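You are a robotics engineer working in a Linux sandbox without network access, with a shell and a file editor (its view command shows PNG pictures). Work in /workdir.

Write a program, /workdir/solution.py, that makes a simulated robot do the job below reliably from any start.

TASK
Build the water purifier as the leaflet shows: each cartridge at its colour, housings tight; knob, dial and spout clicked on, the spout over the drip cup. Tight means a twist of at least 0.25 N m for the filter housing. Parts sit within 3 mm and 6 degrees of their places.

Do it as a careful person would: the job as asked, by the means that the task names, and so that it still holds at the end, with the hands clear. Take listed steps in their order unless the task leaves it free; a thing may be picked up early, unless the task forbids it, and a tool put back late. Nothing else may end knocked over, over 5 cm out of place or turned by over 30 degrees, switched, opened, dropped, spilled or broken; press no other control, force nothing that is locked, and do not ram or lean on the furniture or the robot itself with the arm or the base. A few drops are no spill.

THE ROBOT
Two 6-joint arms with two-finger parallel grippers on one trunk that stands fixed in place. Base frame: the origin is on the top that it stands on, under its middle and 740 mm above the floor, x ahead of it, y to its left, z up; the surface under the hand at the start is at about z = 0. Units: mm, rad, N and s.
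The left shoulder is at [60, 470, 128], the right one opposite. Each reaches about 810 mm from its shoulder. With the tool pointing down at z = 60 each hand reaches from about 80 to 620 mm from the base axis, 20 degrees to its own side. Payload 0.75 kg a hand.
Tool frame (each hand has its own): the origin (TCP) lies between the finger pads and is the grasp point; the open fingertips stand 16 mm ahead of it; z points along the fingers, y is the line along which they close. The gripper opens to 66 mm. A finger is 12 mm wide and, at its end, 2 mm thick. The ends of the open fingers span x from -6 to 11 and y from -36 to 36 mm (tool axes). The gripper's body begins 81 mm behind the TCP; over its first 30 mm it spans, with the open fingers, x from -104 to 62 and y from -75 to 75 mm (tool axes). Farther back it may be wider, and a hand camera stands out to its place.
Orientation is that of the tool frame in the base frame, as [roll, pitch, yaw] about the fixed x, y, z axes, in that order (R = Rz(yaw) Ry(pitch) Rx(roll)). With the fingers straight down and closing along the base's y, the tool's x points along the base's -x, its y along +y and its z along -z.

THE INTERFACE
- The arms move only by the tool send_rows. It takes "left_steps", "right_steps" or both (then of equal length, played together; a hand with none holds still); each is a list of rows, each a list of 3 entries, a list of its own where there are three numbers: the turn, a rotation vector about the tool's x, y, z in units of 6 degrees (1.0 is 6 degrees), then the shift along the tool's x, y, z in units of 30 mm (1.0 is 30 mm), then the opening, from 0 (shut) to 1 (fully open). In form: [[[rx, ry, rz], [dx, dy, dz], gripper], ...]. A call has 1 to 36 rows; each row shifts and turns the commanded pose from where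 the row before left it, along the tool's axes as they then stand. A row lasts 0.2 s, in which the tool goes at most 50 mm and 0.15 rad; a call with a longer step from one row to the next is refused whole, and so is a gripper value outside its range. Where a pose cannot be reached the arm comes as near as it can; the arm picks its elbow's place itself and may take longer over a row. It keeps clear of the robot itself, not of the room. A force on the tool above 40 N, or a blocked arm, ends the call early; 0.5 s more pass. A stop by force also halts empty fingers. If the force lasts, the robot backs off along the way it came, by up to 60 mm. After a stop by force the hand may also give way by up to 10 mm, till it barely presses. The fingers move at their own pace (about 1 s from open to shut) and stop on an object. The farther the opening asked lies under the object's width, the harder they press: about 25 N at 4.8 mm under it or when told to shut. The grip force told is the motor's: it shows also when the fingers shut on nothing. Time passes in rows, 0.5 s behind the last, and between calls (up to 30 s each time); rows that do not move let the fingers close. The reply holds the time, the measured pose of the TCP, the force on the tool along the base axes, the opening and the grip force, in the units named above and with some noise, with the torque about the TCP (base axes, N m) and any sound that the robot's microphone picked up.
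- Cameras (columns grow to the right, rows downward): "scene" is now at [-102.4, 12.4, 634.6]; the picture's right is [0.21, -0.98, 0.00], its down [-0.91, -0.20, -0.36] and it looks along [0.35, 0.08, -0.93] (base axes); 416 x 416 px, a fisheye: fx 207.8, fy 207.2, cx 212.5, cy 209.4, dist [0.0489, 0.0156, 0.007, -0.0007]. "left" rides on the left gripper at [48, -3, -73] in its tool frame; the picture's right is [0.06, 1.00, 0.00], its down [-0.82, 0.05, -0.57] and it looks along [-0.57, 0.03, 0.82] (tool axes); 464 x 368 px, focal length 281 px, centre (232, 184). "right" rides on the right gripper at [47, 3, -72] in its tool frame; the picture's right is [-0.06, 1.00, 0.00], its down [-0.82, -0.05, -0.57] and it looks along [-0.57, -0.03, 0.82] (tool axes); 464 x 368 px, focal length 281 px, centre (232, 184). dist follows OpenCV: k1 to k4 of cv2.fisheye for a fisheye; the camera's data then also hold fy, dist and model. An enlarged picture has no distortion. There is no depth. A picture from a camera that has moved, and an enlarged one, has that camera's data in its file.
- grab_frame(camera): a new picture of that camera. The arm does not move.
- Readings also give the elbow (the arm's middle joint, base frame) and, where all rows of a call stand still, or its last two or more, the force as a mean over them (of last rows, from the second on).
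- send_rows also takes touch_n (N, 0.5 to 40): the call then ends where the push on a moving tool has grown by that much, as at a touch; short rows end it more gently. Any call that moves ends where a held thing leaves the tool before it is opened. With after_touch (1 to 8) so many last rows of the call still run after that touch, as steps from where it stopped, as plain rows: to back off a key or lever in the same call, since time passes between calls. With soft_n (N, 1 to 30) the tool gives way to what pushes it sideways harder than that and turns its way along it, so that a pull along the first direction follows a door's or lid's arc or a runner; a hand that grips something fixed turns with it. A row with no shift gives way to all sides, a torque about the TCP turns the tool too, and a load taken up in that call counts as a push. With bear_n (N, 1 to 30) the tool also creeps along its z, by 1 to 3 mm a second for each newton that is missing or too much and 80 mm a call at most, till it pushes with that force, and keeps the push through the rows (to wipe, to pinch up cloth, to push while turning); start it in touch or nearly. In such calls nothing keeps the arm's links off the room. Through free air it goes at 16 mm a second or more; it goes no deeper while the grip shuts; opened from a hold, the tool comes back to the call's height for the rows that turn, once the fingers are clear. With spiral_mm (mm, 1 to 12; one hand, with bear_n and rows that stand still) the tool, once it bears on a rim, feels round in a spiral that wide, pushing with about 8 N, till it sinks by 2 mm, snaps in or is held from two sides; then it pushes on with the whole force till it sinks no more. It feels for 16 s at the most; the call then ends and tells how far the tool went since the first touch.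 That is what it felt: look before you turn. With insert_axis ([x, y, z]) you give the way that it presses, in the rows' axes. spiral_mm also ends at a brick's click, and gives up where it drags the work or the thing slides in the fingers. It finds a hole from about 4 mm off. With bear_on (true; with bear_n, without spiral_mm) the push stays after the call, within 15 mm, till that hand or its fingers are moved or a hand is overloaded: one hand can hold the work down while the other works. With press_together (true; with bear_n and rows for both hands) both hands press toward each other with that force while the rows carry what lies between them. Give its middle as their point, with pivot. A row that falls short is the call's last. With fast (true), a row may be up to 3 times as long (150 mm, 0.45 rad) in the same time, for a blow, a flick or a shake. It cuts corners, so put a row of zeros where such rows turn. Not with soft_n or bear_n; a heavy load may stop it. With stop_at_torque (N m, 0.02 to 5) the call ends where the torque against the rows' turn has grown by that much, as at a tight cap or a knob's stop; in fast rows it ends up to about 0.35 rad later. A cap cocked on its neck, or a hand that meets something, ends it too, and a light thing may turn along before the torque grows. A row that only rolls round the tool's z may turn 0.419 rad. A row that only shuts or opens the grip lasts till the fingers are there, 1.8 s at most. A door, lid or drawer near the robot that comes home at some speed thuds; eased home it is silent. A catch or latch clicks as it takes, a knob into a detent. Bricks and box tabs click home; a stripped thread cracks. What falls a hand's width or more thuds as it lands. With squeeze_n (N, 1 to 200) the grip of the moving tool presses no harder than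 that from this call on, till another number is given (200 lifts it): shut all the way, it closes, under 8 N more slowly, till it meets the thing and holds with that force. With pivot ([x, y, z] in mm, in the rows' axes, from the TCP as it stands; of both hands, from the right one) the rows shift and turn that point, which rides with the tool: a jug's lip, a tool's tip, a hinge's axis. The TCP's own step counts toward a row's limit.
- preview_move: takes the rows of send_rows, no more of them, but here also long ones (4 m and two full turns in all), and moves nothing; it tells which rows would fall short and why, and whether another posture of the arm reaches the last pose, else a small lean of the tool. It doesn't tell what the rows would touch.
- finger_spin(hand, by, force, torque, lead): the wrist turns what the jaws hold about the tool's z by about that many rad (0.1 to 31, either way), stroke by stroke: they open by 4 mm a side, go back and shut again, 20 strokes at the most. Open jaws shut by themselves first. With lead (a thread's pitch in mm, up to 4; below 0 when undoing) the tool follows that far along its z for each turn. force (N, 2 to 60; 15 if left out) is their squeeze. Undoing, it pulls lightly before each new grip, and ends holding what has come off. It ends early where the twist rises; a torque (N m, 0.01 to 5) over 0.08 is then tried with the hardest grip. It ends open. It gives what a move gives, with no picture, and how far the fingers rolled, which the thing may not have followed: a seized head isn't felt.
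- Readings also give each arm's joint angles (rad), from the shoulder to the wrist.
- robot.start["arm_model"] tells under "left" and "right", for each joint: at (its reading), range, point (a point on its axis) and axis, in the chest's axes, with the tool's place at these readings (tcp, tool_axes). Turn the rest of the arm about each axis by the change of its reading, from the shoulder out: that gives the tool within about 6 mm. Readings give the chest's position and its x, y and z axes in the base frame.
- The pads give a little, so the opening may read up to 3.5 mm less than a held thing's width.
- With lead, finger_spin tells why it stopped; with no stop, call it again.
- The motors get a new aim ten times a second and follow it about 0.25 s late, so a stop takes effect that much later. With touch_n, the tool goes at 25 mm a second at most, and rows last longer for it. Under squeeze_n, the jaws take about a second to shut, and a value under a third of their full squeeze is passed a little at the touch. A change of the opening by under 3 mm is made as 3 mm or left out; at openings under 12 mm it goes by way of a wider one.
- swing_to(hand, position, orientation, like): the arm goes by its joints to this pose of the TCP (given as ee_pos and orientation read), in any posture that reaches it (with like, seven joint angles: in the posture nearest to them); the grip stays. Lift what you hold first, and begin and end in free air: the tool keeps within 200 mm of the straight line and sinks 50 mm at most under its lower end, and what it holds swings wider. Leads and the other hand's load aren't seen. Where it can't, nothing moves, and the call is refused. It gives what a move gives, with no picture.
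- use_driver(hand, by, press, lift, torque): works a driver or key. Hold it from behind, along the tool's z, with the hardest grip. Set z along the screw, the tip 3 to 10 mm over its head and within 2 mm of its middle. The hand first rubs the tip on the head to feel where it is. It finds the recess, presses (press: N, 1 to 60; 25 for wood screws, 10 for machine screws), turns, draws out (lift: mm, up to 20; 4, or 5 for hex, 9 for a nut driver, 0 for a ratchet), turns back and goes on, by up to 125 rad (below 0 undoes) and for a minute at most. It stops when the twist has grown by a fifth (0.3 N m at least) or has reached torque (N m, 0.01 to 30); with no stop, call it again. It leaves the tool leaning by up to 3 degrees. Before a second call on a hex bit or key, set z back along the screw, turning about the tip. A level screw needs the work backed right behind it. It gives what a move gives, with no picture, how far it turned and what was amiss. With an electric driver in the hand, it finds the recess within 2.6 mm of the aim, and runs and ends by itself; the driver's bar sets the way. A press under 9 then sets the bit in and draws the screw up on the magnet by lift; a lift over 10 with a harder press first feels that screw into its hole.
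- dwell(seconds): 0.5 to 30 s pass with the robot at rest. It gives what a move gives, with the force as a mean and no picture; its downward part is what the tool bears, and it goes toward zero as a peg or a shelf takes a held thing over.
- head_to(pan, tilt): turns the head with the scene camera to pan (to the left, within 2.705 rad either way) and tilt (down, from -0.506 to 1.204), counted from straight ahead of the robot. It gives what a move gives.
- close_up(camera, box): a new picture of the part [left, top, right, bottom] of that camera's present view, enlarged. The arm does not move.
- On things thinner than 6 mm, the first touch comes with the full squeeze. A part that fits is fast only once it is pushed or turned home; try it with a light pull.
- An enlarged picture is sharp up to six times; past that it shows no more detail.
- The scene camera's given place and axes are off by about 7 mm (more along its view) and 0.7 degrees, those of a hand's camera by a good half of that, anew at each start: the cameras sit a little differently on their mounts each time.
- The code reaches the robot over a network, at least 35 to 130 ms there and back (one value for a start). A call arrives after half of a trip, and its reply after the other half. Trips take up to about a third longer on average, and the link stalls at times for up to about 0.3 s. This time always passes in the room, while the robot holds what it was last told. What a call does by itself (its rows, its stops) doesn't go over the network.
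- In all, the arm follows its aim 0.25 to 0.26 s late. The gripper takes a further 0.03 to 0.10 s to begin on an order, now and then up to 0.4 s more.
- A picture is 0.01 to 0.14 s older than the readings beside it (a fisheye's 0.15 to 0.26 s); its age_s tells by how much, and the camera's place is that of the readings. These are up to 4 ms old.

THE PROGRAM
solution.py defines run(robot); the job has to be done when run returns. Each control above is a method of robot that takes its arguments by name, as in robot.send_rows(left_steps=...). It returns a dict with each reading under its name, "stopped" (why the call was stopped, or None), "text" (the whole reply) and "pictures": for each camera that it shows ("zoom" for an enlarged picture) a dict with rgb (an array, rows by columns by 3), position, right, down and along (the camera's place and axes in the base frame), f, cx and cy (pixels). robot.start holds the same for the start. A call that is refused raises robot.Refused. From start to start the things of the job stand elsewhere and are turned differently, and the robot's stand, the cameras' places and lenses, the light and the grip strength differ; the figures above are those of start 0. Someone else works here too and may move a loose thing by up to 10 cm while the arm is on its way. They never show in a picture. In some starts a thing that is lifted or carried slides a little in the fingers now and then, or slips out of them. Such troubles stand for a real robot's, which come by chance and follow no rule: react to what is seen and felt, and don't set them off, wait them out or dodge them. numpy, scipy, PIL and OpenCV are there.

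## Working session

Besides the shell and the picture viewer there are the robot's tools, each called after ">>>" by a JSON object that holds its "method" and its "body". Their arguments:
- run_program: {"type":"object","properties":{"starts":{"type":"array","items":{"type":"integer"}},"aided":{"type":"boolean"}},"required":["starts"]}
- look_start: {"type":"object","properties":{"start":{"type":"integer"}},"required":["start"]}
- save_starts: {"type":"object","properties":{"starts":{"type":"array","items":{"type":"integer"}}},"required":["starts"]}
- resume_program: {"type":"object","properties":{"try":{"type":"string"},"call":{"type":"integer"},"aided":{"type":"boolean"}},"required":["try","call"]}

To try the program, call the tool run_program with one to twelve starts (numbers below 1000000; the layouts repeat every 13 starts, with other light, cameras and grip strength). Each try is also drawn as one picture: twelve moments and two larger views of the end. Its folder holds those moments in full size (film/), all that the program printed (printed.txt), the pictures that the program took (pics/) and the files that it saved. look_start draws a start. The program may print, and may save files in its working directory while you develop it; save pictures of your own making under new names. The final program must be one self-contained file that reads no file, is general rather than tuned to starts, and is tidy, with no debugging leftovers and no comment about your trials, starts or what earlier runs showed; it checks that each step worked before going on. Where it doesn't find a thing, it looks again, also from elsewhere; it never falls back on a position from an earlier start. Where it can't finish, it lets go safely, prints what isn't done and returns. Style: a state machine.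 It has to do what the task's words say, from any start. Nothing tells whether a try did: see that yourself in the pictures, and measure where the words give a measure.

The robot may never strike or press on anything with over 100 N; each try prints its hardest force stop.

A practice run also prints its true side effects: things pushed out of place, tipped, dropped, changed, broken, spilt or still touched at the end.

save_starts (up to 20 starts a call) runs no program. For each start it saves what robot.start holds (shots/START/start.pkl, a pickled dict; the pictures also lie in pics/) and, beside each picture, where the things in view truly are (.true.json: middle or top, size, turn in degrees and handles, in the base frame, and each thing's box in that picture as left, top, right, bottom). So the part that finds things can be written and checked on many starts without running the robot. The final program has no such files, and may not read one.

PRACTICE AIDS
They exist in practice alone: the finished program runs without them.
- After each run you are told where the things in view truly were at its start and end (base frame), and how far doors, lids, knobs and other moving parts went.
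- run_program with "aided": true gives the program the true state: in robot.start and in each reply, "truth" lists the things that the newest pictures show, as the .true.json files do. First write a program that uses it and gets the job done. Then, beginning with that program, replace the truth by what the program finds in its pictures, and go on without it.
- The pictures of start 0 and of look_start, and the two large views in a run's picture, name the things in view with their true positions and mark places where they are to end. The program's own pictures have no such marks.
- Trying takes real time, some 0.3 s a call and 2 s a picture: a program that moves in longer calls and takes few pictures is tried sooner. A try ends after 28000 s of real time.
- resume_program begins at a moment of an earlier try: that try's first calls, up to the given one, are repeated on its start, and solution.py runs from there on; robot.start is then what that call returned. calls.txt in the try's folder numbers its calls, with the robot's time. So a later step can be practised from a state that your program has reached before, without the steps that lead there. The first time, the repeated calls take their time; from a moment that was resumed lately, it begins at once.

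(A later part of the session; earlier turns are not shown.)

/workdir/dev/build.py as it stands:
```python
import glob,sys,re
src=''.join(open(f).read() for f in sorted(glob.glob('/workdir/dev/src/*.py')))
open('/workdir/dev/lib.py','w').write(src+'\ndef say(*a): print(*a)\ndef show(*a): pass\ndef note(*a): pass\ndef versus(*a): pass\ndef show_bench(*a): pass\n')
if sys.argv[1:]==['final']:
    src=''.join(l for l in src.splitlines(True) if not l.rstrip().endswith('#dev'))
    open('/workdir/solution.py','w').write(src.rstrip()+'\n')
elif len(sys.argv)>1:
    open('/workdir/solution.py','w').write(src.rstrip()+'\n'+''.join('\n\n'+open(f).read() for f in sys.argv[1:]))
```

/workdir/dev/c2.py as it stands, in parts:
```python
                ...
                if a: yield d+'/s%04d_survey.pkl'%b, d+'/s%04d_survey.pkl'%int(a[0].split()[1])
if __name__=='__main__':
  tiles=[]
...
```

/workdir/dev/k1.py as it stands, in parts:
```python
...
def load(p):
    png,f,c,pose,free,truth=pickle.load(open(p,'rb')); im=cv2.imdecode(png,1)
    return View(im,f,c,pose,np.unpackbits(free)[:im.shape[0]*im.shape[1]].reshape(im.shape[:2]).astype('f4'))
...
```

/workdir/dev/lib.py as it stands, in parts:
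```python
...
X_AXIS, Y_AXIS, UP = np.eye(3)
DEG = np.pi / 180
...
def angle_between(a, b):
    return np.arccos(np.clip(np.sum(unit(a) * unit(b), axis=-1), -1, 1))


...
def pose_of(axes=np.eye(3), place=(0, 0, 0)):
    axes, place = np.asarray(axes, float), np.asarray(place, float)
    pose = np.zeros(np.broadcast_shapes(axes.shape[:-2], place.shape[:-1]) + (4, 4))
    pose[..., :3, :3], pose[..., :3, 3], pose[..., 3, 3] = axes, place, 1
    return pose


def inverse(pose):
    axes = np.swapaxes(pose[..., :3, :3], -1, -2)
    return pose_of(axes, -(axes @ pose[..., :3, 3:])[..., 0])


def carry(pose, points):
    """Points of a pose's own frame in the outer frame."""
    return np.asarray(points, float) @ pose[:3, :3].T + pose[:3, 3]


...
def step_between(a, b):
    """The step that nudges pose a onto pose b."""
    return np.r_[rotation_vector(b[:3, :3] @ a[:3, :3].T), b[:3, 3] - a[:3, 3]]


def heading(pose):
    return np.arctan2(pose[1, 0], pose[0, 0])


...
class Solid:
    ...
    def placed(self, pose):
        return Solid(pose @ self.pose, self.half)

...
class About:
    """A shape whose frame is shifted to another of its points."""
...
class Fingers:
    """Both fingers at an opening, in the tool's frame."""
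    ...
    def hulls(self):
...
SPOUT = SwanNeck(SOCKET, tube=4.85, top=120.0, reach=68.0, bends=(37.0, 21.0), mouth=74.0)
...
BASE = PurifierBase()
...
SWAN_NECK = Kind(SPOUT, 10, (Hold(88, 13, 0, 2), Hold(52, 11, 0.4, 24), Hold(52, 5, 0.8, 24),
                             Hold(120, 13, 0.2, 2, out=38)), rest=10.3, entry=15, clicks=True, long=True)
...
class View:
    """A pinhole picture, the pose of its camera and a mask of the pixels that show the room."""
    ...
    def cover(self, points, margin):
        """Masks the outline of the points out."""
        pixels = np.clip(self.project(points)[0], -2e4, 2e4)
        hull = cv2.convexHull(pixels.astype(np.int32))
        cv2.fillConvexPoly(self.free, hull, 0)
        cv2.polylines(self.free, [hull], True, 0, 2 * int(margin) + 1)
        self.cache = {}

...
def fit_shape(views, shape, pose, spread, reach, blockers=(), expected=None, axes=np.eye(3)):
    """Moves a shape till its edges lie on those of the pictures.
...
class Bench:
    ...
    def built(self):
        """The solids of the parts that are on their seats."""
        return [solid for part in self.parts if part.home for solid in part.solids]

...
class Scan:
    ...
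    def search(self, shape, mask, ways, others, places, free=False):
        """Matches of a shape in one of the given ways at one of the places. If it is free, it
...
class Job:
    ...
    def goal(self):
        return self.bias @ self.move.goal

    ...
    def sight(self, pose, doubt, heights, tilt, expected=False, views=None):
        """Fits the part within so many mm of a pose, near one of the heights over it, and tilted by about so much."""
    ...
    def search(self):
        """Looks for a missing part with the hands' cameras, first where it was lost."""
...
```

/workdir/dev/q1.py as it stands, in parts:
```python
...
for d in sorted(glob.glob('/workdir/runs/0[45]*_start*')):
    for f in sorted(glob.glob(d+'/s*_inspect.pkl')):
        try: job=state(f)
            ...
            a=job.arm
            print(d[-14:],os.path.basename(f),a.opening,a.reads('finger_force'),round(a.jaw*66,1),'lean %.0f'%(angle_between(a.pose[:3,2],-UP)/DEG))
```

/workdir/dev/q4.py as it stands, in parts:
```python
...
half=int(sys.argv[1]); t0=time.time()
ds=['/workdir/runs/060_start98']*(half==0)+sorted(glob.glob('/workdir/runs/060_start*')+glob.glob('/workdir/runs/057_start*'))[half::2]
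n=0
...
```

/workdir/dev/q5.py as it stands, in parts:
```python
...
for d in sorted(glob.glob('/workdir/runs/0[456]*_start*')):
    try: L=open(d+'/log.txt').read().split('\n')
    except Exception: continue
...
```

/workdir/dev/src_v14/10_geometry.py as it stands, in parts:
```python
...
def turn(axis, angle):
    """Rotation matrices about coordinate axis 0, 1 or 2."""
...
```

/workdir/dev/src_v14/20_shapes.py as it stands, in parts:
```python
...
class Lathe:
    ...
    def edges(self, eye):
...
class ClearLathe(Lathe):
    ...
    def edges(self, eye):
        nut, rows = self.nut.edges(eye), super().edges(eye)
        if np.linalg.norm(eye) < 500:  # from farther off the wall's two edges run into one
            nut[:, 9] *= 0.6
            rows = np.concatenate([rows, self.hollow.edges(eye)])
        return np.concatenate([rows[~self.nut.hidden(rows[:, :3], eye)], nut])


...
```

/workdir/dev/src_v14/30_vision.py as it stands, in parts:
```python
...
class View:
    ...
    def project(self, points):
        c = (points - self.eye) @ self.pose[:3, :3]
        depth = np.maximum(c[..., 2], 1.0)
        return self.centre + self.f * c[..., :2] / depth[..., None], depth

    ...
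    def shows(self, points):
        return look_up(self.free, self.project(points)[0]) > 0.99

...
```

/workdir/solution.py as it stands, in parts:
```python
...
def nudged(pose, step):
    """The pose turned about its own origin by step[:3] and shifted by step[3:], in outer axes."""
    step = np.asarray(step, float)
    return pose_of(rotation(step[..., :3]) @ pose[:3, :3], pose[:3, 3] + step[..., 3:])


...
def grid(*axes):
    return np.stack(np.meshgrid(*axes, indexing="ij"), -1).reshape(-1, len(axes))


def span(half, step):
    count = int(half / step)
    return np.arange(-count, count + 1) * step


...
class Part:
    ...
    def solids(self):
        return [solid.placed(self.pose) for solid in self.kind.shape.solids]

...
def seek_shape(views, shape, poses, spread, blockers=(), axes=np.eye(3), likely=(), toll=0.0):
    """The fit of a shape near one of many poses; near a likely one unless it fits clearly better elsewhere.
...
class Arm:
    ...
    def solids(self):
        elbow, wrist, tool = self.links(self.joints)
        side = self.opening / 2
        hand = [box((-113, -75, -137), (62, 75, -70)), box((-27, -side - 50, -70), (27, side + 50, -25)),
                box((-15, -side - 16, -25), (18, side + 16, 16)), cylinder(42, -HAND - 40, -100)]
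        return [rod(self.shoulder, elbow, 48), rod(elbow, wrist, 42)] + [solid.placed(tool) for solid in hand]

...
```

```bash
cd /workdir; grep -n "    def plan(self, part" -A75 solution.py | head -190; cat dev/t_res*.py 2>/dev/null | head -40; ls dev | grep '^t_'
```

```text
1513:    def plan(self, part):
1514-        """The next carrying of a part, or None if there is no way."""
1515-        way = self.best_way(part, False)
1516-        upright = way[3][2, 2] > 0.9  # then it is better cramped than laid on its side, where it may roll away
1517-        if way[0] == -np.inf or way[0] < -1 and not upright:
1518-            way = max(way, self.best_way(part, True), key=lambda way: way[0])
1519-        merit, move, other, pose = way
1520-        if merit == -np.inf:
1521-            return None
1522-        part.swap(other)
1523-        part.pose = pose
1524-        return move
1525-
1526-    def adapt(self, move, part, grip):
1527-        """Fits the end of a move to how the part sits in the fingers. Returns whether that can be done."""
1528-        pose = shifted(move.goal, UP * part.kind.drop * move.final)
1529-        (put,), (move.merit,) = self.stances(move.arm, part, pose, inverse(grip)[None], letting_go=True)
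1530-        if move.merit > -np.inf:
1531-            move.put = put
1532-        return move.merit > -CRAMPED / 2 or angle_between(move.put[:3, :3] @ grip[:3, 2], pose[:3, 2]) < 5 * DEG
1533-
1534-    def plan_rest(self, part, arm, grip):
1535-        """A way to set down a part that a hand holds, upright if it can."""
1536-        moves = [Move(arm, arm.pose, arm.pose, 0.0, stop) for stop in self.stops(part, True)]
1537-        moves = [move for move in moves if self.adapt(move, part, grip) and move.merit > -np.inf]
1538-        if not moves:
1539-            raise Trouble(f"there is no place to set the {part.name} down")
1540-        return max(moves, key=lambda move: move.merit + 2.5 * move.goal[2, 2] - arm.stretch(move.put)
1541-                   - np.linalg.norm(move.put[:3, 3] - arm.pose[:3, 3]) / 500)
1542-
1543-    def plan_stroke(self, part):
1544-        """The hand and the stroke that turn a housing farthest, as upright as they can."""
1545-        seat = self.base @ part.seat
1546-        solids = self.solids(part)
1547-        top = seat[:3, 3] + UP * (BOWL.drop + HOUSING.height)
1548-        bearings = -np.arange(0, 4 * np.pi, SPIN_STEP)
1549-        points = hand_points(LOOSE)
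1550-        ways = []
1551-        for lean, depth in grid(np.array([0, 4, -4, 8, -8, 13, -13, 20, -20]) * DEG, (14, 26, 38, 50, 60)):
1552-            tools = pose_of(tool_axes(bearings, lean), top - depth * UP)
1553-            for arm in self.arms:
1554-                q, room = arm.solve(tools)
1555-                able = (room > 0) & (np.abs(q[:, 5] - arm.offsets[5]) < 2.9)
1556-                if not able.any():
1557-                    continue
1558-                able &= arm_clearance(arm, arm.solve(shifted(tools, -BOWL.drop * UP))[0], points, solids) > 5
1559-                able &= clearance(spread_over(tools, points[FINGER_POINTS:]),
1560-                                  [cylinder(27, 0, top[2], top[:2])]) > 7
1561-                joined = able[:-1] & able[1:] & (np.abs(np.diff(q, axis=0)).max(1) < 0.4)
1562-                for first in np.flatnonzero(able[:len(tools) // 2]):
1563-                    count = np.argmin(np.r_[joined[first:first + 36], False])
1564-                    merit = np.log(count + 0.01) - 5 * abs(lean) - depth / 80 + min(room[first], 0.2)
1565-                    ways.append((merit, arm, tools[first:first + count + 1]))
1566-        for _, arm, tools in sorted(ways, key=lambda way: -way[0]):
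1567-            stroke = len(tools) >= 5 and plan_door(arm, tools, top, solids)
1568-            if stroke:
1569-                return arm, stroke
1570-        raise Trouble(f"no hand can turn the {part.name}")
1571-
1572-
1573-def plan_door(arm, tools, top, solids):
1574-    """A stroke with the best straight way between one of its poses and the air over the housing, or None."""
1575-    sideways = np.cross(unit((top - arm.shoulder) * (1, 1, 0)), UP)
1576-    leans, index = grid(np.arange(0, 33, 8) * DEG, np.arange(len(tools))).T
1577-    inside = tools[index.astype(int)]
1578-    axes = rotation(leans[:, None] * sideways) @ inside[:, :3, :3]
1579-    outside = pose_of(axes, top + 14 * UP - axes @ PINCH)
1580-    ways = np.array([nudged(a, np.linspace(0, 1, 7)[:, None] * step_between(a, b)) for a, b in zip(inside, outside)])
1581-    q, room = arm.solve(ways)
1582-    points = hand_points(FULL_OPENING)
1583-    gap = np.minimum(clearance(spread_over(ways, points), [cylinder(26, 0, top[2] - 1, top[:2])]),
1584-                     arm_clearance(arm, q, points, solids)).min(1)
1585-    able = (room.min(1) > 0) & (gap > 4.5) & (np.ptp(q, axis=1).max(1) < 1.0)
1586-    best = np.argmax(np.where(able, np.minimum(room[:, -1], 0.25) * 8 + gap / 2 - leans - index / 100, -np.inf))
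1587-    return Stroke(tools, index[best] * SPIN_STEP, outside[best]) if able[best] else None
1588-
plain_run=run
def run(robot):
    if robot.start['t']==0: return plain_run(robot)
    path,until=open('/workdir/dev/RES').read().split()
    job,state=load_state(robot,path)
    drive(job,state,lambda job,name:name=='choose' and job.bench.parts[int(until)].done)
t_cal.py
t_res.py
t_spy.py
```

```bash
cd /workdir/dev; python3 build.py; cat > hd1.py <<'EOF'
import sys,glob,json,pickle,re,numpy as np,cv2
import lib
from lib import *
from PIL import Image
np.set_printoptions(precision=2,suppress=True,linewidth=220)
class _U(pickle.Unpickler):
    def persistent_load(s,k): return None if k in('robot','view') else getattr(lib,k)
def case(d):
    s=sorted(glob.glob(d+'/s*_inspect.pkl'))[-1]; w=sorted(glob.glob(d+'/w*.pkl'))[-1]
    if 'sight' not in w or int(w.split('/w')[-1][:4])-int(s.split('/s')[-1][:4])>5: return
    job=_U(open(s,'rb')).load()[0]
    if job.kind is not SWAN_NECK: return
    png,f,c,pose,free,truth=pickle.load(open(w,'rb'))
    rgb=cv2.imdecode(png,1); zoom=View(rgb,f,c,pose,np.unpackbits(free)[:rgb.shape[0]*rgb.shape[1]].reshape(rgb.shape[:2]).astype('f4'))
    arm=job.arm
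    p=sorted(glob.glob(d+'/pics/*_%s.png'%arm.side),key=lambda p:int(p.split('/')[-1].split('_')[0]))[-1]
    j=json.load(open(p[:-4]+'.json'))
    wide=View(np.array(Image.open(p).convert('RGB')),j['f'],(j['cx'],j['cy']),pose)
    for hull in Fingers(arm.opening).hulls(): wide.cover(carry(pose@inverse(arm.mount),hull),3+wide.f/140)
    l=[l for l in open(d+'/log.txt') if l.startswith('TRUTH spout ') and 'collar' not in l][-1]
    m=re.search(r'z\[36.0, 161.0\] tilt 0 yaw (-?\d+)',l)
    if not m: return
    return job,[wide,zoom] if f>1.2*j['f'] else [wide],(int(m[1])+180)%360-180
if __name__=='__main__':
  E=[]
  for d in sorted(glob.glob('/workdir/runs/05[2-7]_start*')+glob.glob('/workdir/runs/060_start*')):
    try: r=case(d)
    except Exception as e: print(d,'x',repr(e)[:80]); continue
    if not r: continue
    job,views,true=r
    lib.say=lambda *a:None; lib.versus=lambda *a:0
    fit=job.sight(job.goal,3,[0],0.006,expected=True,views=views)
    old=(step_between(job.goal,fit.pose)[2]/DEG-2)
    blockers=job.bench.built()+[s.placed(fit.pose) for s in SPOUT.blinds]
    seat=pose_of(place=job.part.seat[:3,3]); base=job.bias@job.bench.base
    b=fit_shape(views[:1],About(BASE,seat[:3,3]),base@seat,[0.003,0.003,0.03,2,2,1],3.5,blockers)
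    new=(heading(inverse(b.pose)@fit.pose)/DEG+90)
    E.append((true,old,new))
    print(d[14:],'true %3d old %5.1f new %5.1f'%(true,old,new),'spout %.2f base %.2f vis %.2f'%(fit.outline,b.found,b.visible),step_between(base@seat,b.pose)/[DEG,DEG,DEG,1,1,1],'lean %.0f'%(angle_between(job.goal[:3,3]+60*UP-views[0].eye,-UP)/DEG),flush=True)
  E=np.array(E); print((E[:,1:]-E[:,:1]).mean(0),(E[:,1:]-E[:,:1]).std(0))
EOF
python3 hd1.py; cmp /workdir/solution.py final_v14.py && echo unchanged
```

```text
052_start6504 true  -1 old   0.6 new   0.5 spout 0.76 base 0.83 vis 0.15 [-0.09 -0.06  0.05 -0.27 -0.51  0.96] lean 13
052_start6509 true  -7 old  -7.1 new  -7.3 spout 0.81 base 0.83 vis 0.13 [-0.01  0.01  0.19  0.24 -2.41  0.37] lean 38
053_start74 true  -2 old  -1.6 new  -1.9 spout 0.82 base 1.00 vis 0.00 [-0.01 -0.    0.33  0.34 -0.97 -0.17] lean 42
053_start75 true  -1 old  -0.9 new  -1.4 spout 0.70 base 1.00 vis 0.00 [-0.    0.    0.44 -1.11 -0.37 -0.19] lean 57
053_start76 true   0 old   0.4 new   0.1 spout 0.71 base 0.91 vis 0.01 [-0.    0.    0.29 -0.97 -2.18  0.04] lean 16
053_start77 true   1 old  -2.0 new  -2.5 spout 0.64 base 0.89 vis 0.06 [-0.01  0.    0.55 -1.19 -0.13  0.45] lean 48
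053_start78 true  -2 old  -1.2 new  -1.1 spout 0.66 base 0.80 vis 0.03 [ 0.    0.   -0.1   1.07  1.61 -0.12] lean 18
053_start80 true  -5 old  -4.1 new  -4.0 spout 0.61 base 1.00 vis 0.01 [-0.   -0.   -0.04  0.68 -0.94  0.1 ] lean 15
053_start81 true  -1 old  -1.5 new  -1.6 spout 0.81 base 1.00 vis 0.01 [-0.    0.    0.08  0.11 -0.2   0.23] lean 24
054_start1010 true  -2 old  -1.1 new  -1.0 spout 0.80 base 0.82 vis 0.13 [-0.03  0.02 -0.1  -1.46 -0.29  0.48] lean 38
054_start1012 true  -2 old  -1.7 new  -1.7 spout 0.70 base 0.86 vis 0.20 [-0.09 -0.01 -0.01 -1.06 -0.31  0.89] lean 16
054_start1015 true  -1 old  -1.3 new  -1.4 spout 0.62 base 0.87 vis 0.35 [ 0.19  0.01  0.07 -1.04 -0.31  0.83] lean 2
054_start1018 true  -1 old  -1.2 new  -1.2 spout 0.80 base 0.87 vis 0.20 [-0.09 -0.04 -0.01 -0.03 -0.23  0.99] lean 17
054_start1019 true  -4 old  -3.3 new  -3.1 spout 0.81 base 0.87 vis 0.17 [-0.1  -0.02 -0.17 -0.87 -0.34  1.11] lean 16
055_start1014 true   0 old  -1.9 new  -1.6 spout 0.84 base 0.92 vis 0.08 [-0.03  0.01 -0.34  0.03 -0.45  0.25] lean 48
055_start1016 true  -1 old  -0.3 new  -0.3 spout 0.67 base 0.81 vis 0.21 [-0.08 -0.05  0.02 -0.21 -0.66  1.29] lean 16
055_start1023 true   4 old  -3.2 new  -3.2 spout 0.69 base 0.86 vis 0.11 [ 0.01 -0.05 -0.05  1.22 -4.06 -0.59] lean 33
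055_start1027 true   0 old   0.8 new   0.9 spout 0.71 base 0.86 vis 0.24 [-0.13 -0.04 -0.02 -0.78  0.7   0.81] lean 15
055_start1031 true  -1 old   0.1 new   0.1 spout 0.76 base 0.85 vis 0.21 [-0.08 -0.04  0.03 -0.04 -0.42  1.05] lean 17
057_start84 true   0 old   1.7 new   1.0 spout 0.68 base 0.98 vis 0.06 [ 0.01 -0.01  0.65 -0.1   1.06  0.06] lean 30
057_start85 true   1 old  -1.0 new  -0.7 spout 0.67 base 0.89 vis 0.05 [ 0.    0.02 -0.36 -0.01  0.4   0.54] lean 39
057_start87 true  -4 old  -4.1 new  -3.7 spout 0.59 base 0.87 vis 0.10 [-0.    0.01 -0.36 -0.19 -2.24  0.52] lean 37
057_start88 true  -1 old  -0.9 new   0.2 spout 0.51 base 0.93 vis 0.12 [-0.01  0.02 -1.06  0.04 -1.89  0.92] lean 46
057_start90 true   3 old  -0.3 new   0.3 spout 0.76 base 0.99 vis 0.02 [ 0.03  0.04 -0.56  0.91 -0.59  0.13] lean 38
057_start91 true  -4 old  -4.2 new  -3.9 spout 0.78 base 0.83 vis 0.02 [-0.01  0.   -0.31  0.73  1.53  0.13] lean 22
057_start92 true  -1 old   1.1 new   1.0 spout 0.65 base 0.90 vis 0.06 [ 0.03  0.05  0.02 -0.2   2.91  0.39] lean 20
060_start100 true  -3 old  -2.4 new  -2.3 spout 0.61 base 0.94 vis 0.09 [-0.    0.04 -0.07  0.13 -0.87  0.21] lean 37
060_start89 true  -3 old   1.0 new   0.7 spout 0.69 base 0.82 vis 0.04 [-0.   -0.02  0.29 -0.54 -2.33 -0.05] lean 28
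060_start93 true  -2 old  -0.3 new   0.2 spout 0.76 base 0.94 vis 0.02 [-0.   -0.02 -0.53 -0.48 -0.5  -0.  ] lean 28
060_start94 true  -5 old  -5.5 new  -5.2 spout 0.66 base 0.91 vis 0.08 [-0.    0.01 -0.28 -0.69  0.48  0.52] lean 45
060_start95 true  -1 old   1.4 new   1.5 spout 0.72 base 1.00 vis 0.03 [-0.    0.   -0.06 -0.43  0.25  0.08] lean 30
060_start96 true  -2 old   1.7 new   1.9 spout 0.77 base 0.93 vis 0.02 [-0.01 -0.02 -0.21  0.58 -1.99 -0.24] lean 29
060_start97 true   1 old   2.4 new   2.1 spout 0.80 base 0.94 vis 0.06 [-0.   -0.01  0.28 -1.03 -0.36 -0.09] lean 30
060_start98 true  -1 old  -2.9 new  -3.1 spout 0.61 base 0.87 vis 0.06 [-0.01 -0.    0.2   1.33 -1.6   0.5 ] lean 40
060_start99 true   1 old   1.6 new   1.6 spout 0.90 base 1.00 vis 0.00 [-0.   -0.   -0.06  0.08 -0.43  0.09] lean 47
[0.16 0.2 ] [1.99 1.98]
unchanged
```

```bash
cd /workdir/dev; cat > hd2.py <<'EOF'
from hd1 import *
import copy
lib.say=lambda *a:None; lib.versus=lambda *a:0
E=[]
for d in sorted(glob.glob('/workdir/runs/05[2-7]_start*')+glob.glob('/workdir/runs/060_start*')):
    try: r=case(d)
    except Exception as e: continue
    if not r: continue
    job,views,true=r
    base=job.bias@job.bench.base; goal=job.goal; built=job.bench.built()
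    def head(fit,b=base): return heading(inverse(b)@fit.pose)/DEG+90
    row=[true,head(job.sight(goal,3,[0],0.006,expected=True,views=views))]
    # free position, wide search
    sp=span(6,1.2); guesses=nudged(goal,grid([0],[0],span(.2,.025),sp,sp,[0]))
    fit=seek_shape(views,SPOUT,guesses,[.006,.006,.1,3,3,1],job.bench.solids(job.part)); row.append(head(fit))
    fit2=seek_shape(views[-1:],SPOUT,guesses,[.006,.006,.1,3,3,1],built); row.append(head(fit2))
    fit3=seek_shape(views,SPOUT,guesses,[.006,.006,.1,3,3,1],built); row.append(head(fit3))
    E.append(row)
    print(d[14:],np.array(row).round(1),'%.2f %.2f %.2f'%(fit.outline,fit2.outline,fit3.outline),step_between(goal,fit3.pose)[3:],'sd %.1f'%(np.sqrt(np.linalg.inv(fit3.information+np.diag(1/np.square([.006,.006,.1,3,3,1])))[2,2])/DEG),flush=True)
E=np.array(E); print((E[:,1:]-E[:,:1]).mean(0),(E[:,1:]-E[:,:1]).std(0))
EOF
python3 hd2.py; grep -n "    def solids(self, " -A16 ../solution.py; grep -n "    def built" -A8 ../solution.py; sed -n 352,364p ../solution.py; grep -n "^SOCKET" -A3 ../solution.py
```

```text
052_start6504 [-1.   0.6  4.5 -5.  -5. ] 0.65 0.66 0.66 [-4.14 -5.81 -0.12] sd 0.9
052_start6509 [-7.  -7.1 -7.1 -7.1 -7.1] 0.83 0.83 0.83 [ 0.17 -1.51 -1.63] sd 0.2
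053_start74 [-2.  -1.6 -1.7 -1.7 -1.7] 0.84 0.84 0.84 [-0.11 -0.05 -1.52] sd 0.2
053_start75 [-1.  -0.9 -3.9 -3.7 -3.7] 0.72 0.74 0.74 [2.83 3.42 0.41] sd 0.2
053_start76 [0.  0.4 3.8 3.8 3.8] 0.71 0.71 0.71 [-2.14  0.97 -0.62] sd 0.4
053_start77 [ 1.  -2.   0.6  0.6  0.6] 0.66 0.66 0.66 [-0.77  0.    1.31] sd 0.2
053_start78 [-2.  -1.2 -3.5 -3.4 -3.4] 0.74 0.75 0.75 [-0.88 11.38  0.63] sd 0.3
053_start80 [-5.  -4.1 -3.5 -3.7 -3.7] 0.66 0.66 0.66 [ 4.3   2.43 -1.21] sd 0.4
053_start81 [-1.  -1.5  0.5  0.6  0.6] 0.78 0.77 0.77 [-1.77  0.32  0.28] sd 0.2
054_start1010 [-2.  -1.1 -3.  -3.  -3. ] 0.82 0.82 0.82 [ 2.65  2.5  -1.91] sd 0.2
054_start1012 [-2.  -1.7 -2.9 -2.9 -2.9] 0.77 0.77 0.77 [-4.66  0.16 -1.68] sd 0.5
054_start1015 [-1.  -1.3 -0.4 -0.4 -0.4] 0.71 0.71 0.71 [-6.2  -2.72  0.49] sd 0.2
054_start1018 [-1.  -1.2 -1.2 -1.2 -1.2] 0.78 0.78 0.78 [-1.98 -0.32  0.21] sd 0.4
054_start1019 [-4.  -3.3 -1.9 -2.3 -2.3] 0.85 0.82 0.82 [ 1.05  2.04 -1.14] sd 0.4
055_start1014 [ 0.  -1.9  0.2  0.2  0.2] 0.85 0.85 0.85 [-0.16 -2.19 -0.02] sd 0.2
055_start1016 [-1.  -0.3 -0.6 -0.6 -0.6] 0.81 0.81 0.81 [ 1.98 -0.09 -0.3 ] sd 0.3
055_start1023 [ 4.  -3.2 -3.3 -3.3 -3.3] 0.74 0.74 0.74 [ 1.22 -4.51  0.9 ] sd 0.3
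055_start1027 [ 0.   0.8 -1.9 -1.9 -1.9] 0.76 0.77 0.77 [-3.02  5.59  0.02] sd 0.2
055_start1031 [-1.   0.1 -0.   0.2  0.2] 0.81 0.75 0.75 [ 0.87  0.87 -0.44] sd 0.3
057_start84 [0.  1.7 2.4 2.3 2.4] 0.71 0.67 0.72 [ 2.25  2.3  -1.86] sd 0.2
057_start85 [ 1.  -1.   0.7  0.7  0.7] 0.73 0.73 0.73 [ 0.43 -0.44  1.46] sd 0.3
057_start87 [-4.  -4.1 -5.3 -5.7 -5.4] 0.60 0.65 0.60 [-0.37 -0.46 -1.29] sd 0.3
057_start88 [-1.  -0.9 -2.9 -3.2 -3.8] 0.52 0.54 0.52 [2.74 3.4  0.4 ] sd 0.2
057_start90 [ 3.  -0.3  2.2 -0.1  2.2] 0.78 0.77 0.78 [ 1.37  0.98 -3.51] sd 0.2
057_start91 [-4.  -4.2 -4.2 -4.3 -4.3] 0.78 0.78 0.78 [-0.51  1.39 -0.29] sd 0.2
057_start92 [-1.   1.1  1.   1.1  1. ] 0.64 0.67 0.64 [ 0.6   2.14 -0.47] sd 0.4
060_start100 [-3.  -2.4 -2.4 -2.2 -2.4] 0.62 0.63 0.62 [-0.48  1.34 -0.18] sd 0.3
060_start89 [-3.   1.   1.   0.8  1. ] 0.69 0.73 0.69 [ 1.7   0.67 -0.65] sd 0.4
060_start93 [-2.  -0.3 -0.3 -0.1 -0.3] 0.77 0.79 0.77 [ 1.13  0.76 -0.74] sd 0.4
060_start94 [-5.  -5.5 -5.2 -5.7 -5.1] 0.67 0.69 0.66 [ 1.29  5.52 -1.63] sd 0.2
060_start95 [-1.   1.4  1.6  1.5  1.6] 0.75 0.71 0.75 [ 2.48  2.66 -1.34] sd 0.3
060_start96 [-2.   1.7  1.4  1.4  1.4] 0.77 0.77 0.77 [ 2.63 -0.69  0.76] sd 0.4
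060_start97 [1.  2.4 2.3 2.3 2.3] 0.81 0.77 0.81 [1.49 0.41 0.27] sd 0.3
060_start98 [-1.  -2.9 -2.8 -2.8 -2.8] 0.63 0.63 0.63 [ 1.76 -2.65  1.39] sd 0.3
060_start99 [1.  1.6 1.6 1.6 1.6] 0.90 0.90 0.90 [2.09 0.8  0.12] sd 0.2
[0.16 0.37 0.   0.08] [1.99 2.27 2.26 2.21]
1386:    def solids(self, *without):
1387-        solids = [solid.placed(pose) for shape, pose in [(BASE, self.base), *self.stands.items()]
1388-                  for solid in shape.solids]
1389-        return solids + self.fixtures + [solid for part in self.parts
1390-                                         if part.pose is not None and part not in without for solid in part.solids]
1391-
1392-    def built(self):
1393-        """The solids of the parts that are on their seats."""
1394-        return [solid for part in self.parts if part.home for solid in part.solids]
1395-
1396-    def floor(self, spots, margin=0.0):
1397-        """The height of the top on which a thing would lie at each of the spots."""
1398-        heights = np.zeros(len(spots))
1399-        for shape, pose, height in ((RING_BOARD, self.stands.get(RING_BOARD), RIBS), (BASE, self.base, DECK)):
1400-            if pose is not None:
1401-                heights[(np.abs((spots - pose[:2, 3]) @ pose[:2, :2]) - margin < shape.half).all(1)] = height
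1402-        return heights
1392:    def built(self):
1393-        """The solids of the parts that are on their seats."""
1394-        return [solid for part in self.parts if part.home for solid in part.solids]
1395-
1396-    def floor(self, spots, margin=0.0):
1397-        """The height of the top on which a thing would lie at each of the spots."""
1398-        heights = np.zeros(len(spots))
1399-        for shape, pose, height in ((RING_BOARD, self.stands.get(RING_BOARD), RIBS), (BASE, self.base, DECK)):
1400-            if pose is not None:
    def edges(self, eye):
        along = unit(np.gradient(self.middle, axis=0))
        out = np.cross(along, unit(eye - self.middle))
        plain = np.linalg.norm(out, axis=1) > 0.3
        rows = [edge_rows(self.middle + side * self.tube * unit(out), along)[plain] for side in (-1, 1)]
        rows = np.concatenate(rows + [self.socket.edges(eye)])
        sight = unit(eye - rows[:, :3])[:, None]
        gap = self.middle - rows[:, None, :3]
        ahead = (gap * sight).sum(-1)
        behind_tube = (ahead > 2) & ((gap ** 2).sum(-1) - ahead ** 2 < (self.tube - 0.6) ** 2)
        return rows[~behind_tube.any(1)]


426:SOCKET = Lathe([(0, 0, 0), (11, 0, 0), (11, 29, 0.5), (10.4, 30.2, 0.5), (5, 30.2, -1), (0, 30.2, 0)], pitch=2,
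427-               within=(7, 4, 27))
428-SPOUT = SwanNeck(SOCKET, tube=4.85, top=120.0, reach=68.0, bends=(37.0, 21.0), mouth=74.0)
429-RING_BOARD = Slab(125, 30.5, 7, pitch=5)
```

```bash
cd /workdir/dev; cat > hd3.py <<'EOF'
from hd1 import *
lib.say=lambda *a:None; lib.versus=lambda *a:0
def draw(view,items,scale=1.6):
    im=cv2.resize((255*(np.clip(view.rgb,0,255)/255)**.8).astype('u1'),None,fx=scale,fy=scale,interpolation=cv2.INTER_CUBIC)
    for shape,pose,col in items:
        e=shape.edges(carry(inverse(pose),view.eye)); P=carry(pose,e[:,:3]); u=view.project(P)[0]
        for a,ok in zip(u,view.shows(P)):
            if ok: cv2.circle(im,tuple(((a*scale-.5)*8).astype(int).tolist()),7,col,-1,cv2.LINE_AA,3)
    return im
if __name__=='__main__':
  ims=[]
  for d in ['055_start1023','060_start89','060_start96','057_start90']:
    job,views,true=case('/workdir/runs/'+d)
    fit=job.sight(job.goal,3,[0],0.006,expected=True,views=views)
    tp=job.goal@pose_of(turn(2,(true+2)*DEG))
    ims.append(draw(views[-1],[(SPOUT,fit.pose,(255,0,0)),(SPOUT,tp,(0,255,0)),(BASE,job.bias@job.bench.base,(0,0,255))]))
  Image.fromarray(np.vstack([np.hstack(ims[:2]),np.hstack(ims[2:])])).save('/tmp/hd3.png')
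EOF
python3 hd3.py
```

```text
(no output)
```

View /tmp/hd3.png

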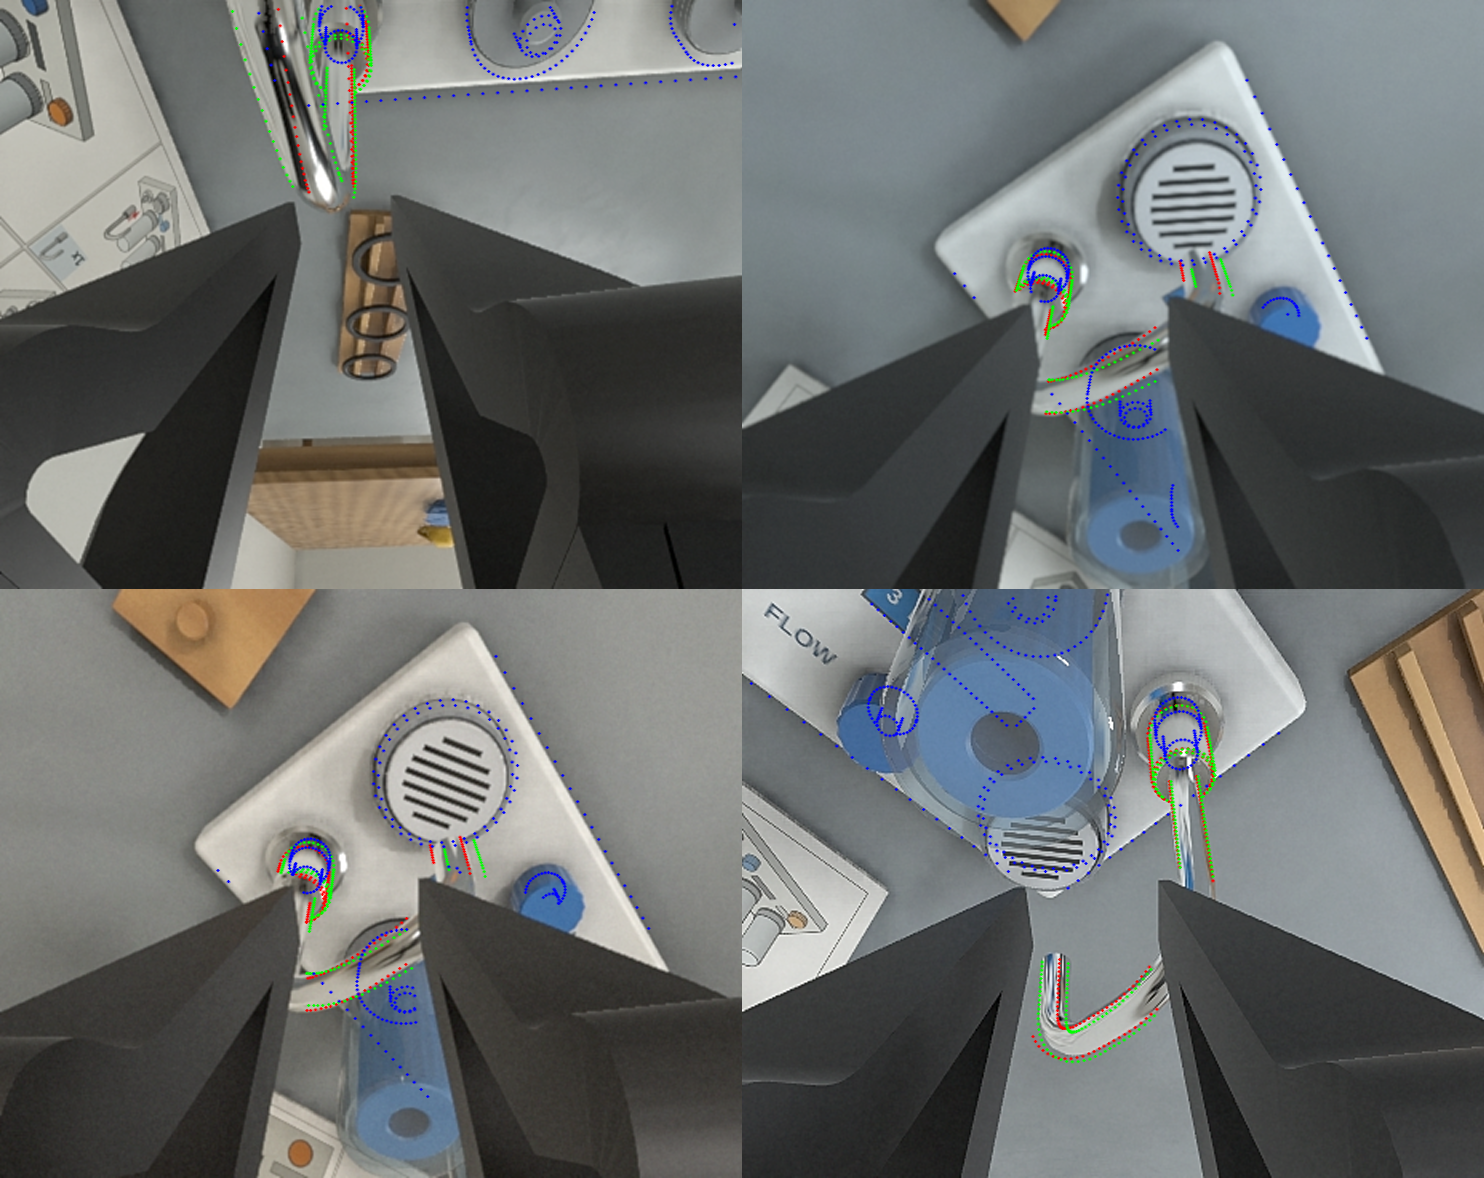

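```bash
cd /workdir; for f in runs/0[3-6]*/log.txt; do python3 - "$f" <<'EOF'
import sys,re
L=open(sys.argv[1]).read().split('\n')
on=False; out=[]
for i,l in enumerate(L):
    if l.startswith('PLAN'): on=l.startswith('PLAN spout ') and 'collar' not in l
    if on and "heard: snap" in l: out.append('snap')
    if on and "heard: pop" in l: out.append('pop')
    if on and l.startswith('TROUBLE') and out: out.append('T:'+l[8:50])
    if on and l.startswith('swivel') and out: out.append(l[:18])
    if l.startswith('TRUTH spout [') and out: out.append(re.search(r'tilt \d+ yaw -?\d+',l).group(0))
if len(out)>2: print(sys.argv[1],out[:16])
EOF
done; grep -n "    def best_way" -A62 solution.py; grep -n "    def stops" -A32 solution.py
```

```text
runs/039_start1001/log.txt ['snap', 'pop', 'snap', 'T:inspect the spout does not sit right', 'tilt 0 yaw 1', 'T:click the spout has not clicked on', 'T:search the spout is not to be seen', 'T:search the spout is not to be seen', 'T:search the spout is not to be seen', 'T:search the spout is not to be seen', 'T:search the spout is not to be seen', 'T:search the spout is not to be seen', 'T:search the spout is not to be seen', 'T:search the spout is not to be seen']
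runs/042_start1004/log.txt ['snap', 'pop', 'snap', 'tilt 0 yaw -5']
runs/046_start68/log.txt ['snap', 'tilt 0 yaw -5', 'pop']
runs/052_start5003/log.txt ['snap', 'T:inspect the spout does not sit right', 'tilt 0 yaw 0', 'swivel 2 room 0.51', 'swivel 2 room 0.51', 'swivel 1 room 0.50', 'T:click the spout has not clicked on']
runs/056_start1041/log.txt ['snap', 'pop', 'snap']
runs/056_start1054/log.txt ['snap', 'pop', 'snap', 'pop', 'snap']
1488:    def best_way(self, part, awkward):
1489-        """The first move of the best way to a part's seat: the way's merit, the move, and which twin it takes
1490-        from what pose. A part goes straight there if a hand can do that well."""
1491-        kind, seat = part.kind, self.base @ part.seat
1492-        grasps, costs, push_costs = grasps_of(kind, awkward)
1493-        sources = [(other, pose, self.options(other, pose, grasps))
1494-                   for other in self.supply(part) for pose in alike(kind.shape, other.pose)]
1495-        puts = [[(tools, quality - push_costs)
1496-                 for tools, quality in self.options(part, shifted(seat, UP * kind.drop), grasps, True)]]
1497-        goals, onward = [seat], np.array([np.inf])
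1498-        if max(self.best_move(takes, puts[0], costs).merit for _, _, takes in sources) < 0.8:
1499-            goals += self.stops(part, awkward)
1500-            puts += [self.options(part, stop, grasps) for stop in goals[1:]]
1501-            merits = np.array([[self.best_move(a, b, costs).merit for b in puts] for a in puts[1:]])
1502-            onward = np.r_[np.inf, np.full(len(merits), -np.inf)]
1503-            for _ in range(3 * bool(len(merits))):
1504-                onward[1:] = (np.minimum(merits, onward) - DETOUR * (np.arange(len(goals)) > 0)).max(1)
1505-        ways = []
1506-        for (other, pose, takes), (i, there) in product(sources, enumerate(puts)):
1507-            move = self.best_move(takes, there, costs)
1508-            move.goal, move.final = goals[i], i == 0
1509-            merit = min(move.merit, onward[i]) - DETOUR * (i > 0)
1510-            ways.append((merit + 0.01 * move.merit + 0.01 * min(onward[i], 3), move, other, pose))
1511-        return max(ways, key=lambda way: way[0])
1512-
1513-    def plan(self, part):
1514-        """The next carrying of a part, or None if there is no way."""
1515-        way = self.best_way(part, False)
1516-        upright = way[3][2, 2] > 0.9  # then it is better cramped than laid on its side, where it may roll away
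1517-        if way[0] == -np.inf or way[0] < -1 and not upright:
1518-            way = max(way, self.best_way(part, True), key=lambda way: way[0])
1519-        merit, move, other, pose = way
1520-        if merit == -np.inf:
1521-            return None
1522-        part.swap(other)
1523-        part.pose = pose
1524-        return move
1525-
1526-    def adapt(self, move, part, grip):
1527-        """Fits the end of a move to how the part sits in the fingers. Returns whether that can be done."""
1528-        pose = shifted(move.goal, UP * part.kind.drop * move.final)
1529-        (put,), (move.merit,) = self.stances(move.arm, part, pose, inverse(grip)[None], letting_go=True)
1530-        if move.merit > -np.inf:
1531-            move.put = put
1532-        return move.merit > -CRAMPED / 2 or angle_between(move.put[:3, :3] @ grip[:3, 2], pose[:3, 2]) < 5 * DEG
1533-
1534-    def plan_rest(self, part, arm, grip):
1535-        """A way to set down a part that a hand holds, upright if it can."""
1536-        moves = [Move(arm, arm.pose, arm.pose, 0.0, stop) for stop in self.stops(part, True)]
1537-        moves = [move for move in moves if self.adapt(move, part, grip) and move.merit > -np.inf]
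1538-        if not moves:
1539-            raise Trouble(f"there is no place to set the {part.name} down")
1540-        return max(moves, key=lambda move: move.merit + 2.5 * move.goal[2, 2] - arm.stretch(move.put)
1541-                   - np.linalg.norm(move.put[:3, 3] - arm.pose[:3, 3]) / 500)
1542-
1543-    def plan_stroke(self, part):
1544-        """The hand and the stroke that turn a housing farthest, as upright as they can."""
1545-        seat = self.base @ part.seat
1546-        solids = self.solids(part)
1547-        top = seat[:3, 3] + UP * (BOWL.drop + HOUSING.height)
1548-        bearings = -np.arange(0, 4 * np.pi, SPIN_STEP)
1549-        points = hand_points(LOOSE)
1550-        ways = []
1475:    def stops(self, part, awkward):
1476-        """Where a part can wait for a change of hand or of grasp; on its side, too, if things are awkward.
1477-        The spout cannot stand, but it can swivel loosely on its stub."""
1478-        shape = part.kind.shape
1479-        if shape is SPOUT:
1480-            stops = [self.base @ part.seat @ pose_of(turn(2, angle * DEG), 3 * UP) for angle in range(-45, 226, 15)]
1481-        else:
1482-            stops = [pose_of(place=spot) for spot in self.free_spots(part, shape.radius, 14)]
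1483-        if awkward and shape is not RING:
1484-            stops += [shifted(way, spot) for spot in self.free_spots(part, shape.size / 2, 8 if shape.round else 5)
1485-                      for way in turned(lying(shape), 45 if shape.round else 60)]
1486-        return stops
1487-
1488-    def best_way(self, part, awkward):
1489-        """The first move of the best way to a part's seat: the way's merit, the move, and which twin it takes
1490-        from what pose. A part goes straight there if a hand can do that well."""
1491-        kind, seat = part.kind, self.base @ part.seat
1492-        grasps, costs, push_costs = grasps_of(kind, awkward)
1493-        sources = [(other, pose, self.options(other, pose, grasps))
1494-                   for other in self.supply(part) for pose in alike(kind.shape, other.pose)]
1495-        puts = [[(tools, quality - push_costs)
1496-                 for tools, quality in self.options(part, shifted(seat, UP * kind.drop), grasps, True)]]
1497-        goals, onward = [seat], np.array([np.inf])
1498-        if max(self.best_move(takes, puts[0], costs).merit for _, _, takes in sources) < 0.8:
1499-            goals += self.stops(part, awkward)
1500-            puts += [self.options(part, stop, grasps) for stop in goals[1:]]
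1501-            merits = np.array([[self.best_move(a, b, costs).merit for b in puts] for a in puts[1:]])
1502-            onward = np.r_[np.inf, np.full(len(merits), -np.inf)]
1503-            for _ in range(3 * bool(len(merits))):
1504-                onward[1:] = (np.minimum(merits, onward) - DETOUR * (np.arange(len(goals)) > 0)).max(1)
1505-        ways = []
1506-        for (other, pose, takes), (i, there) in product(sources, enumerate(puts)):
1507-            move = self.best_move(takes, there, costs)
```

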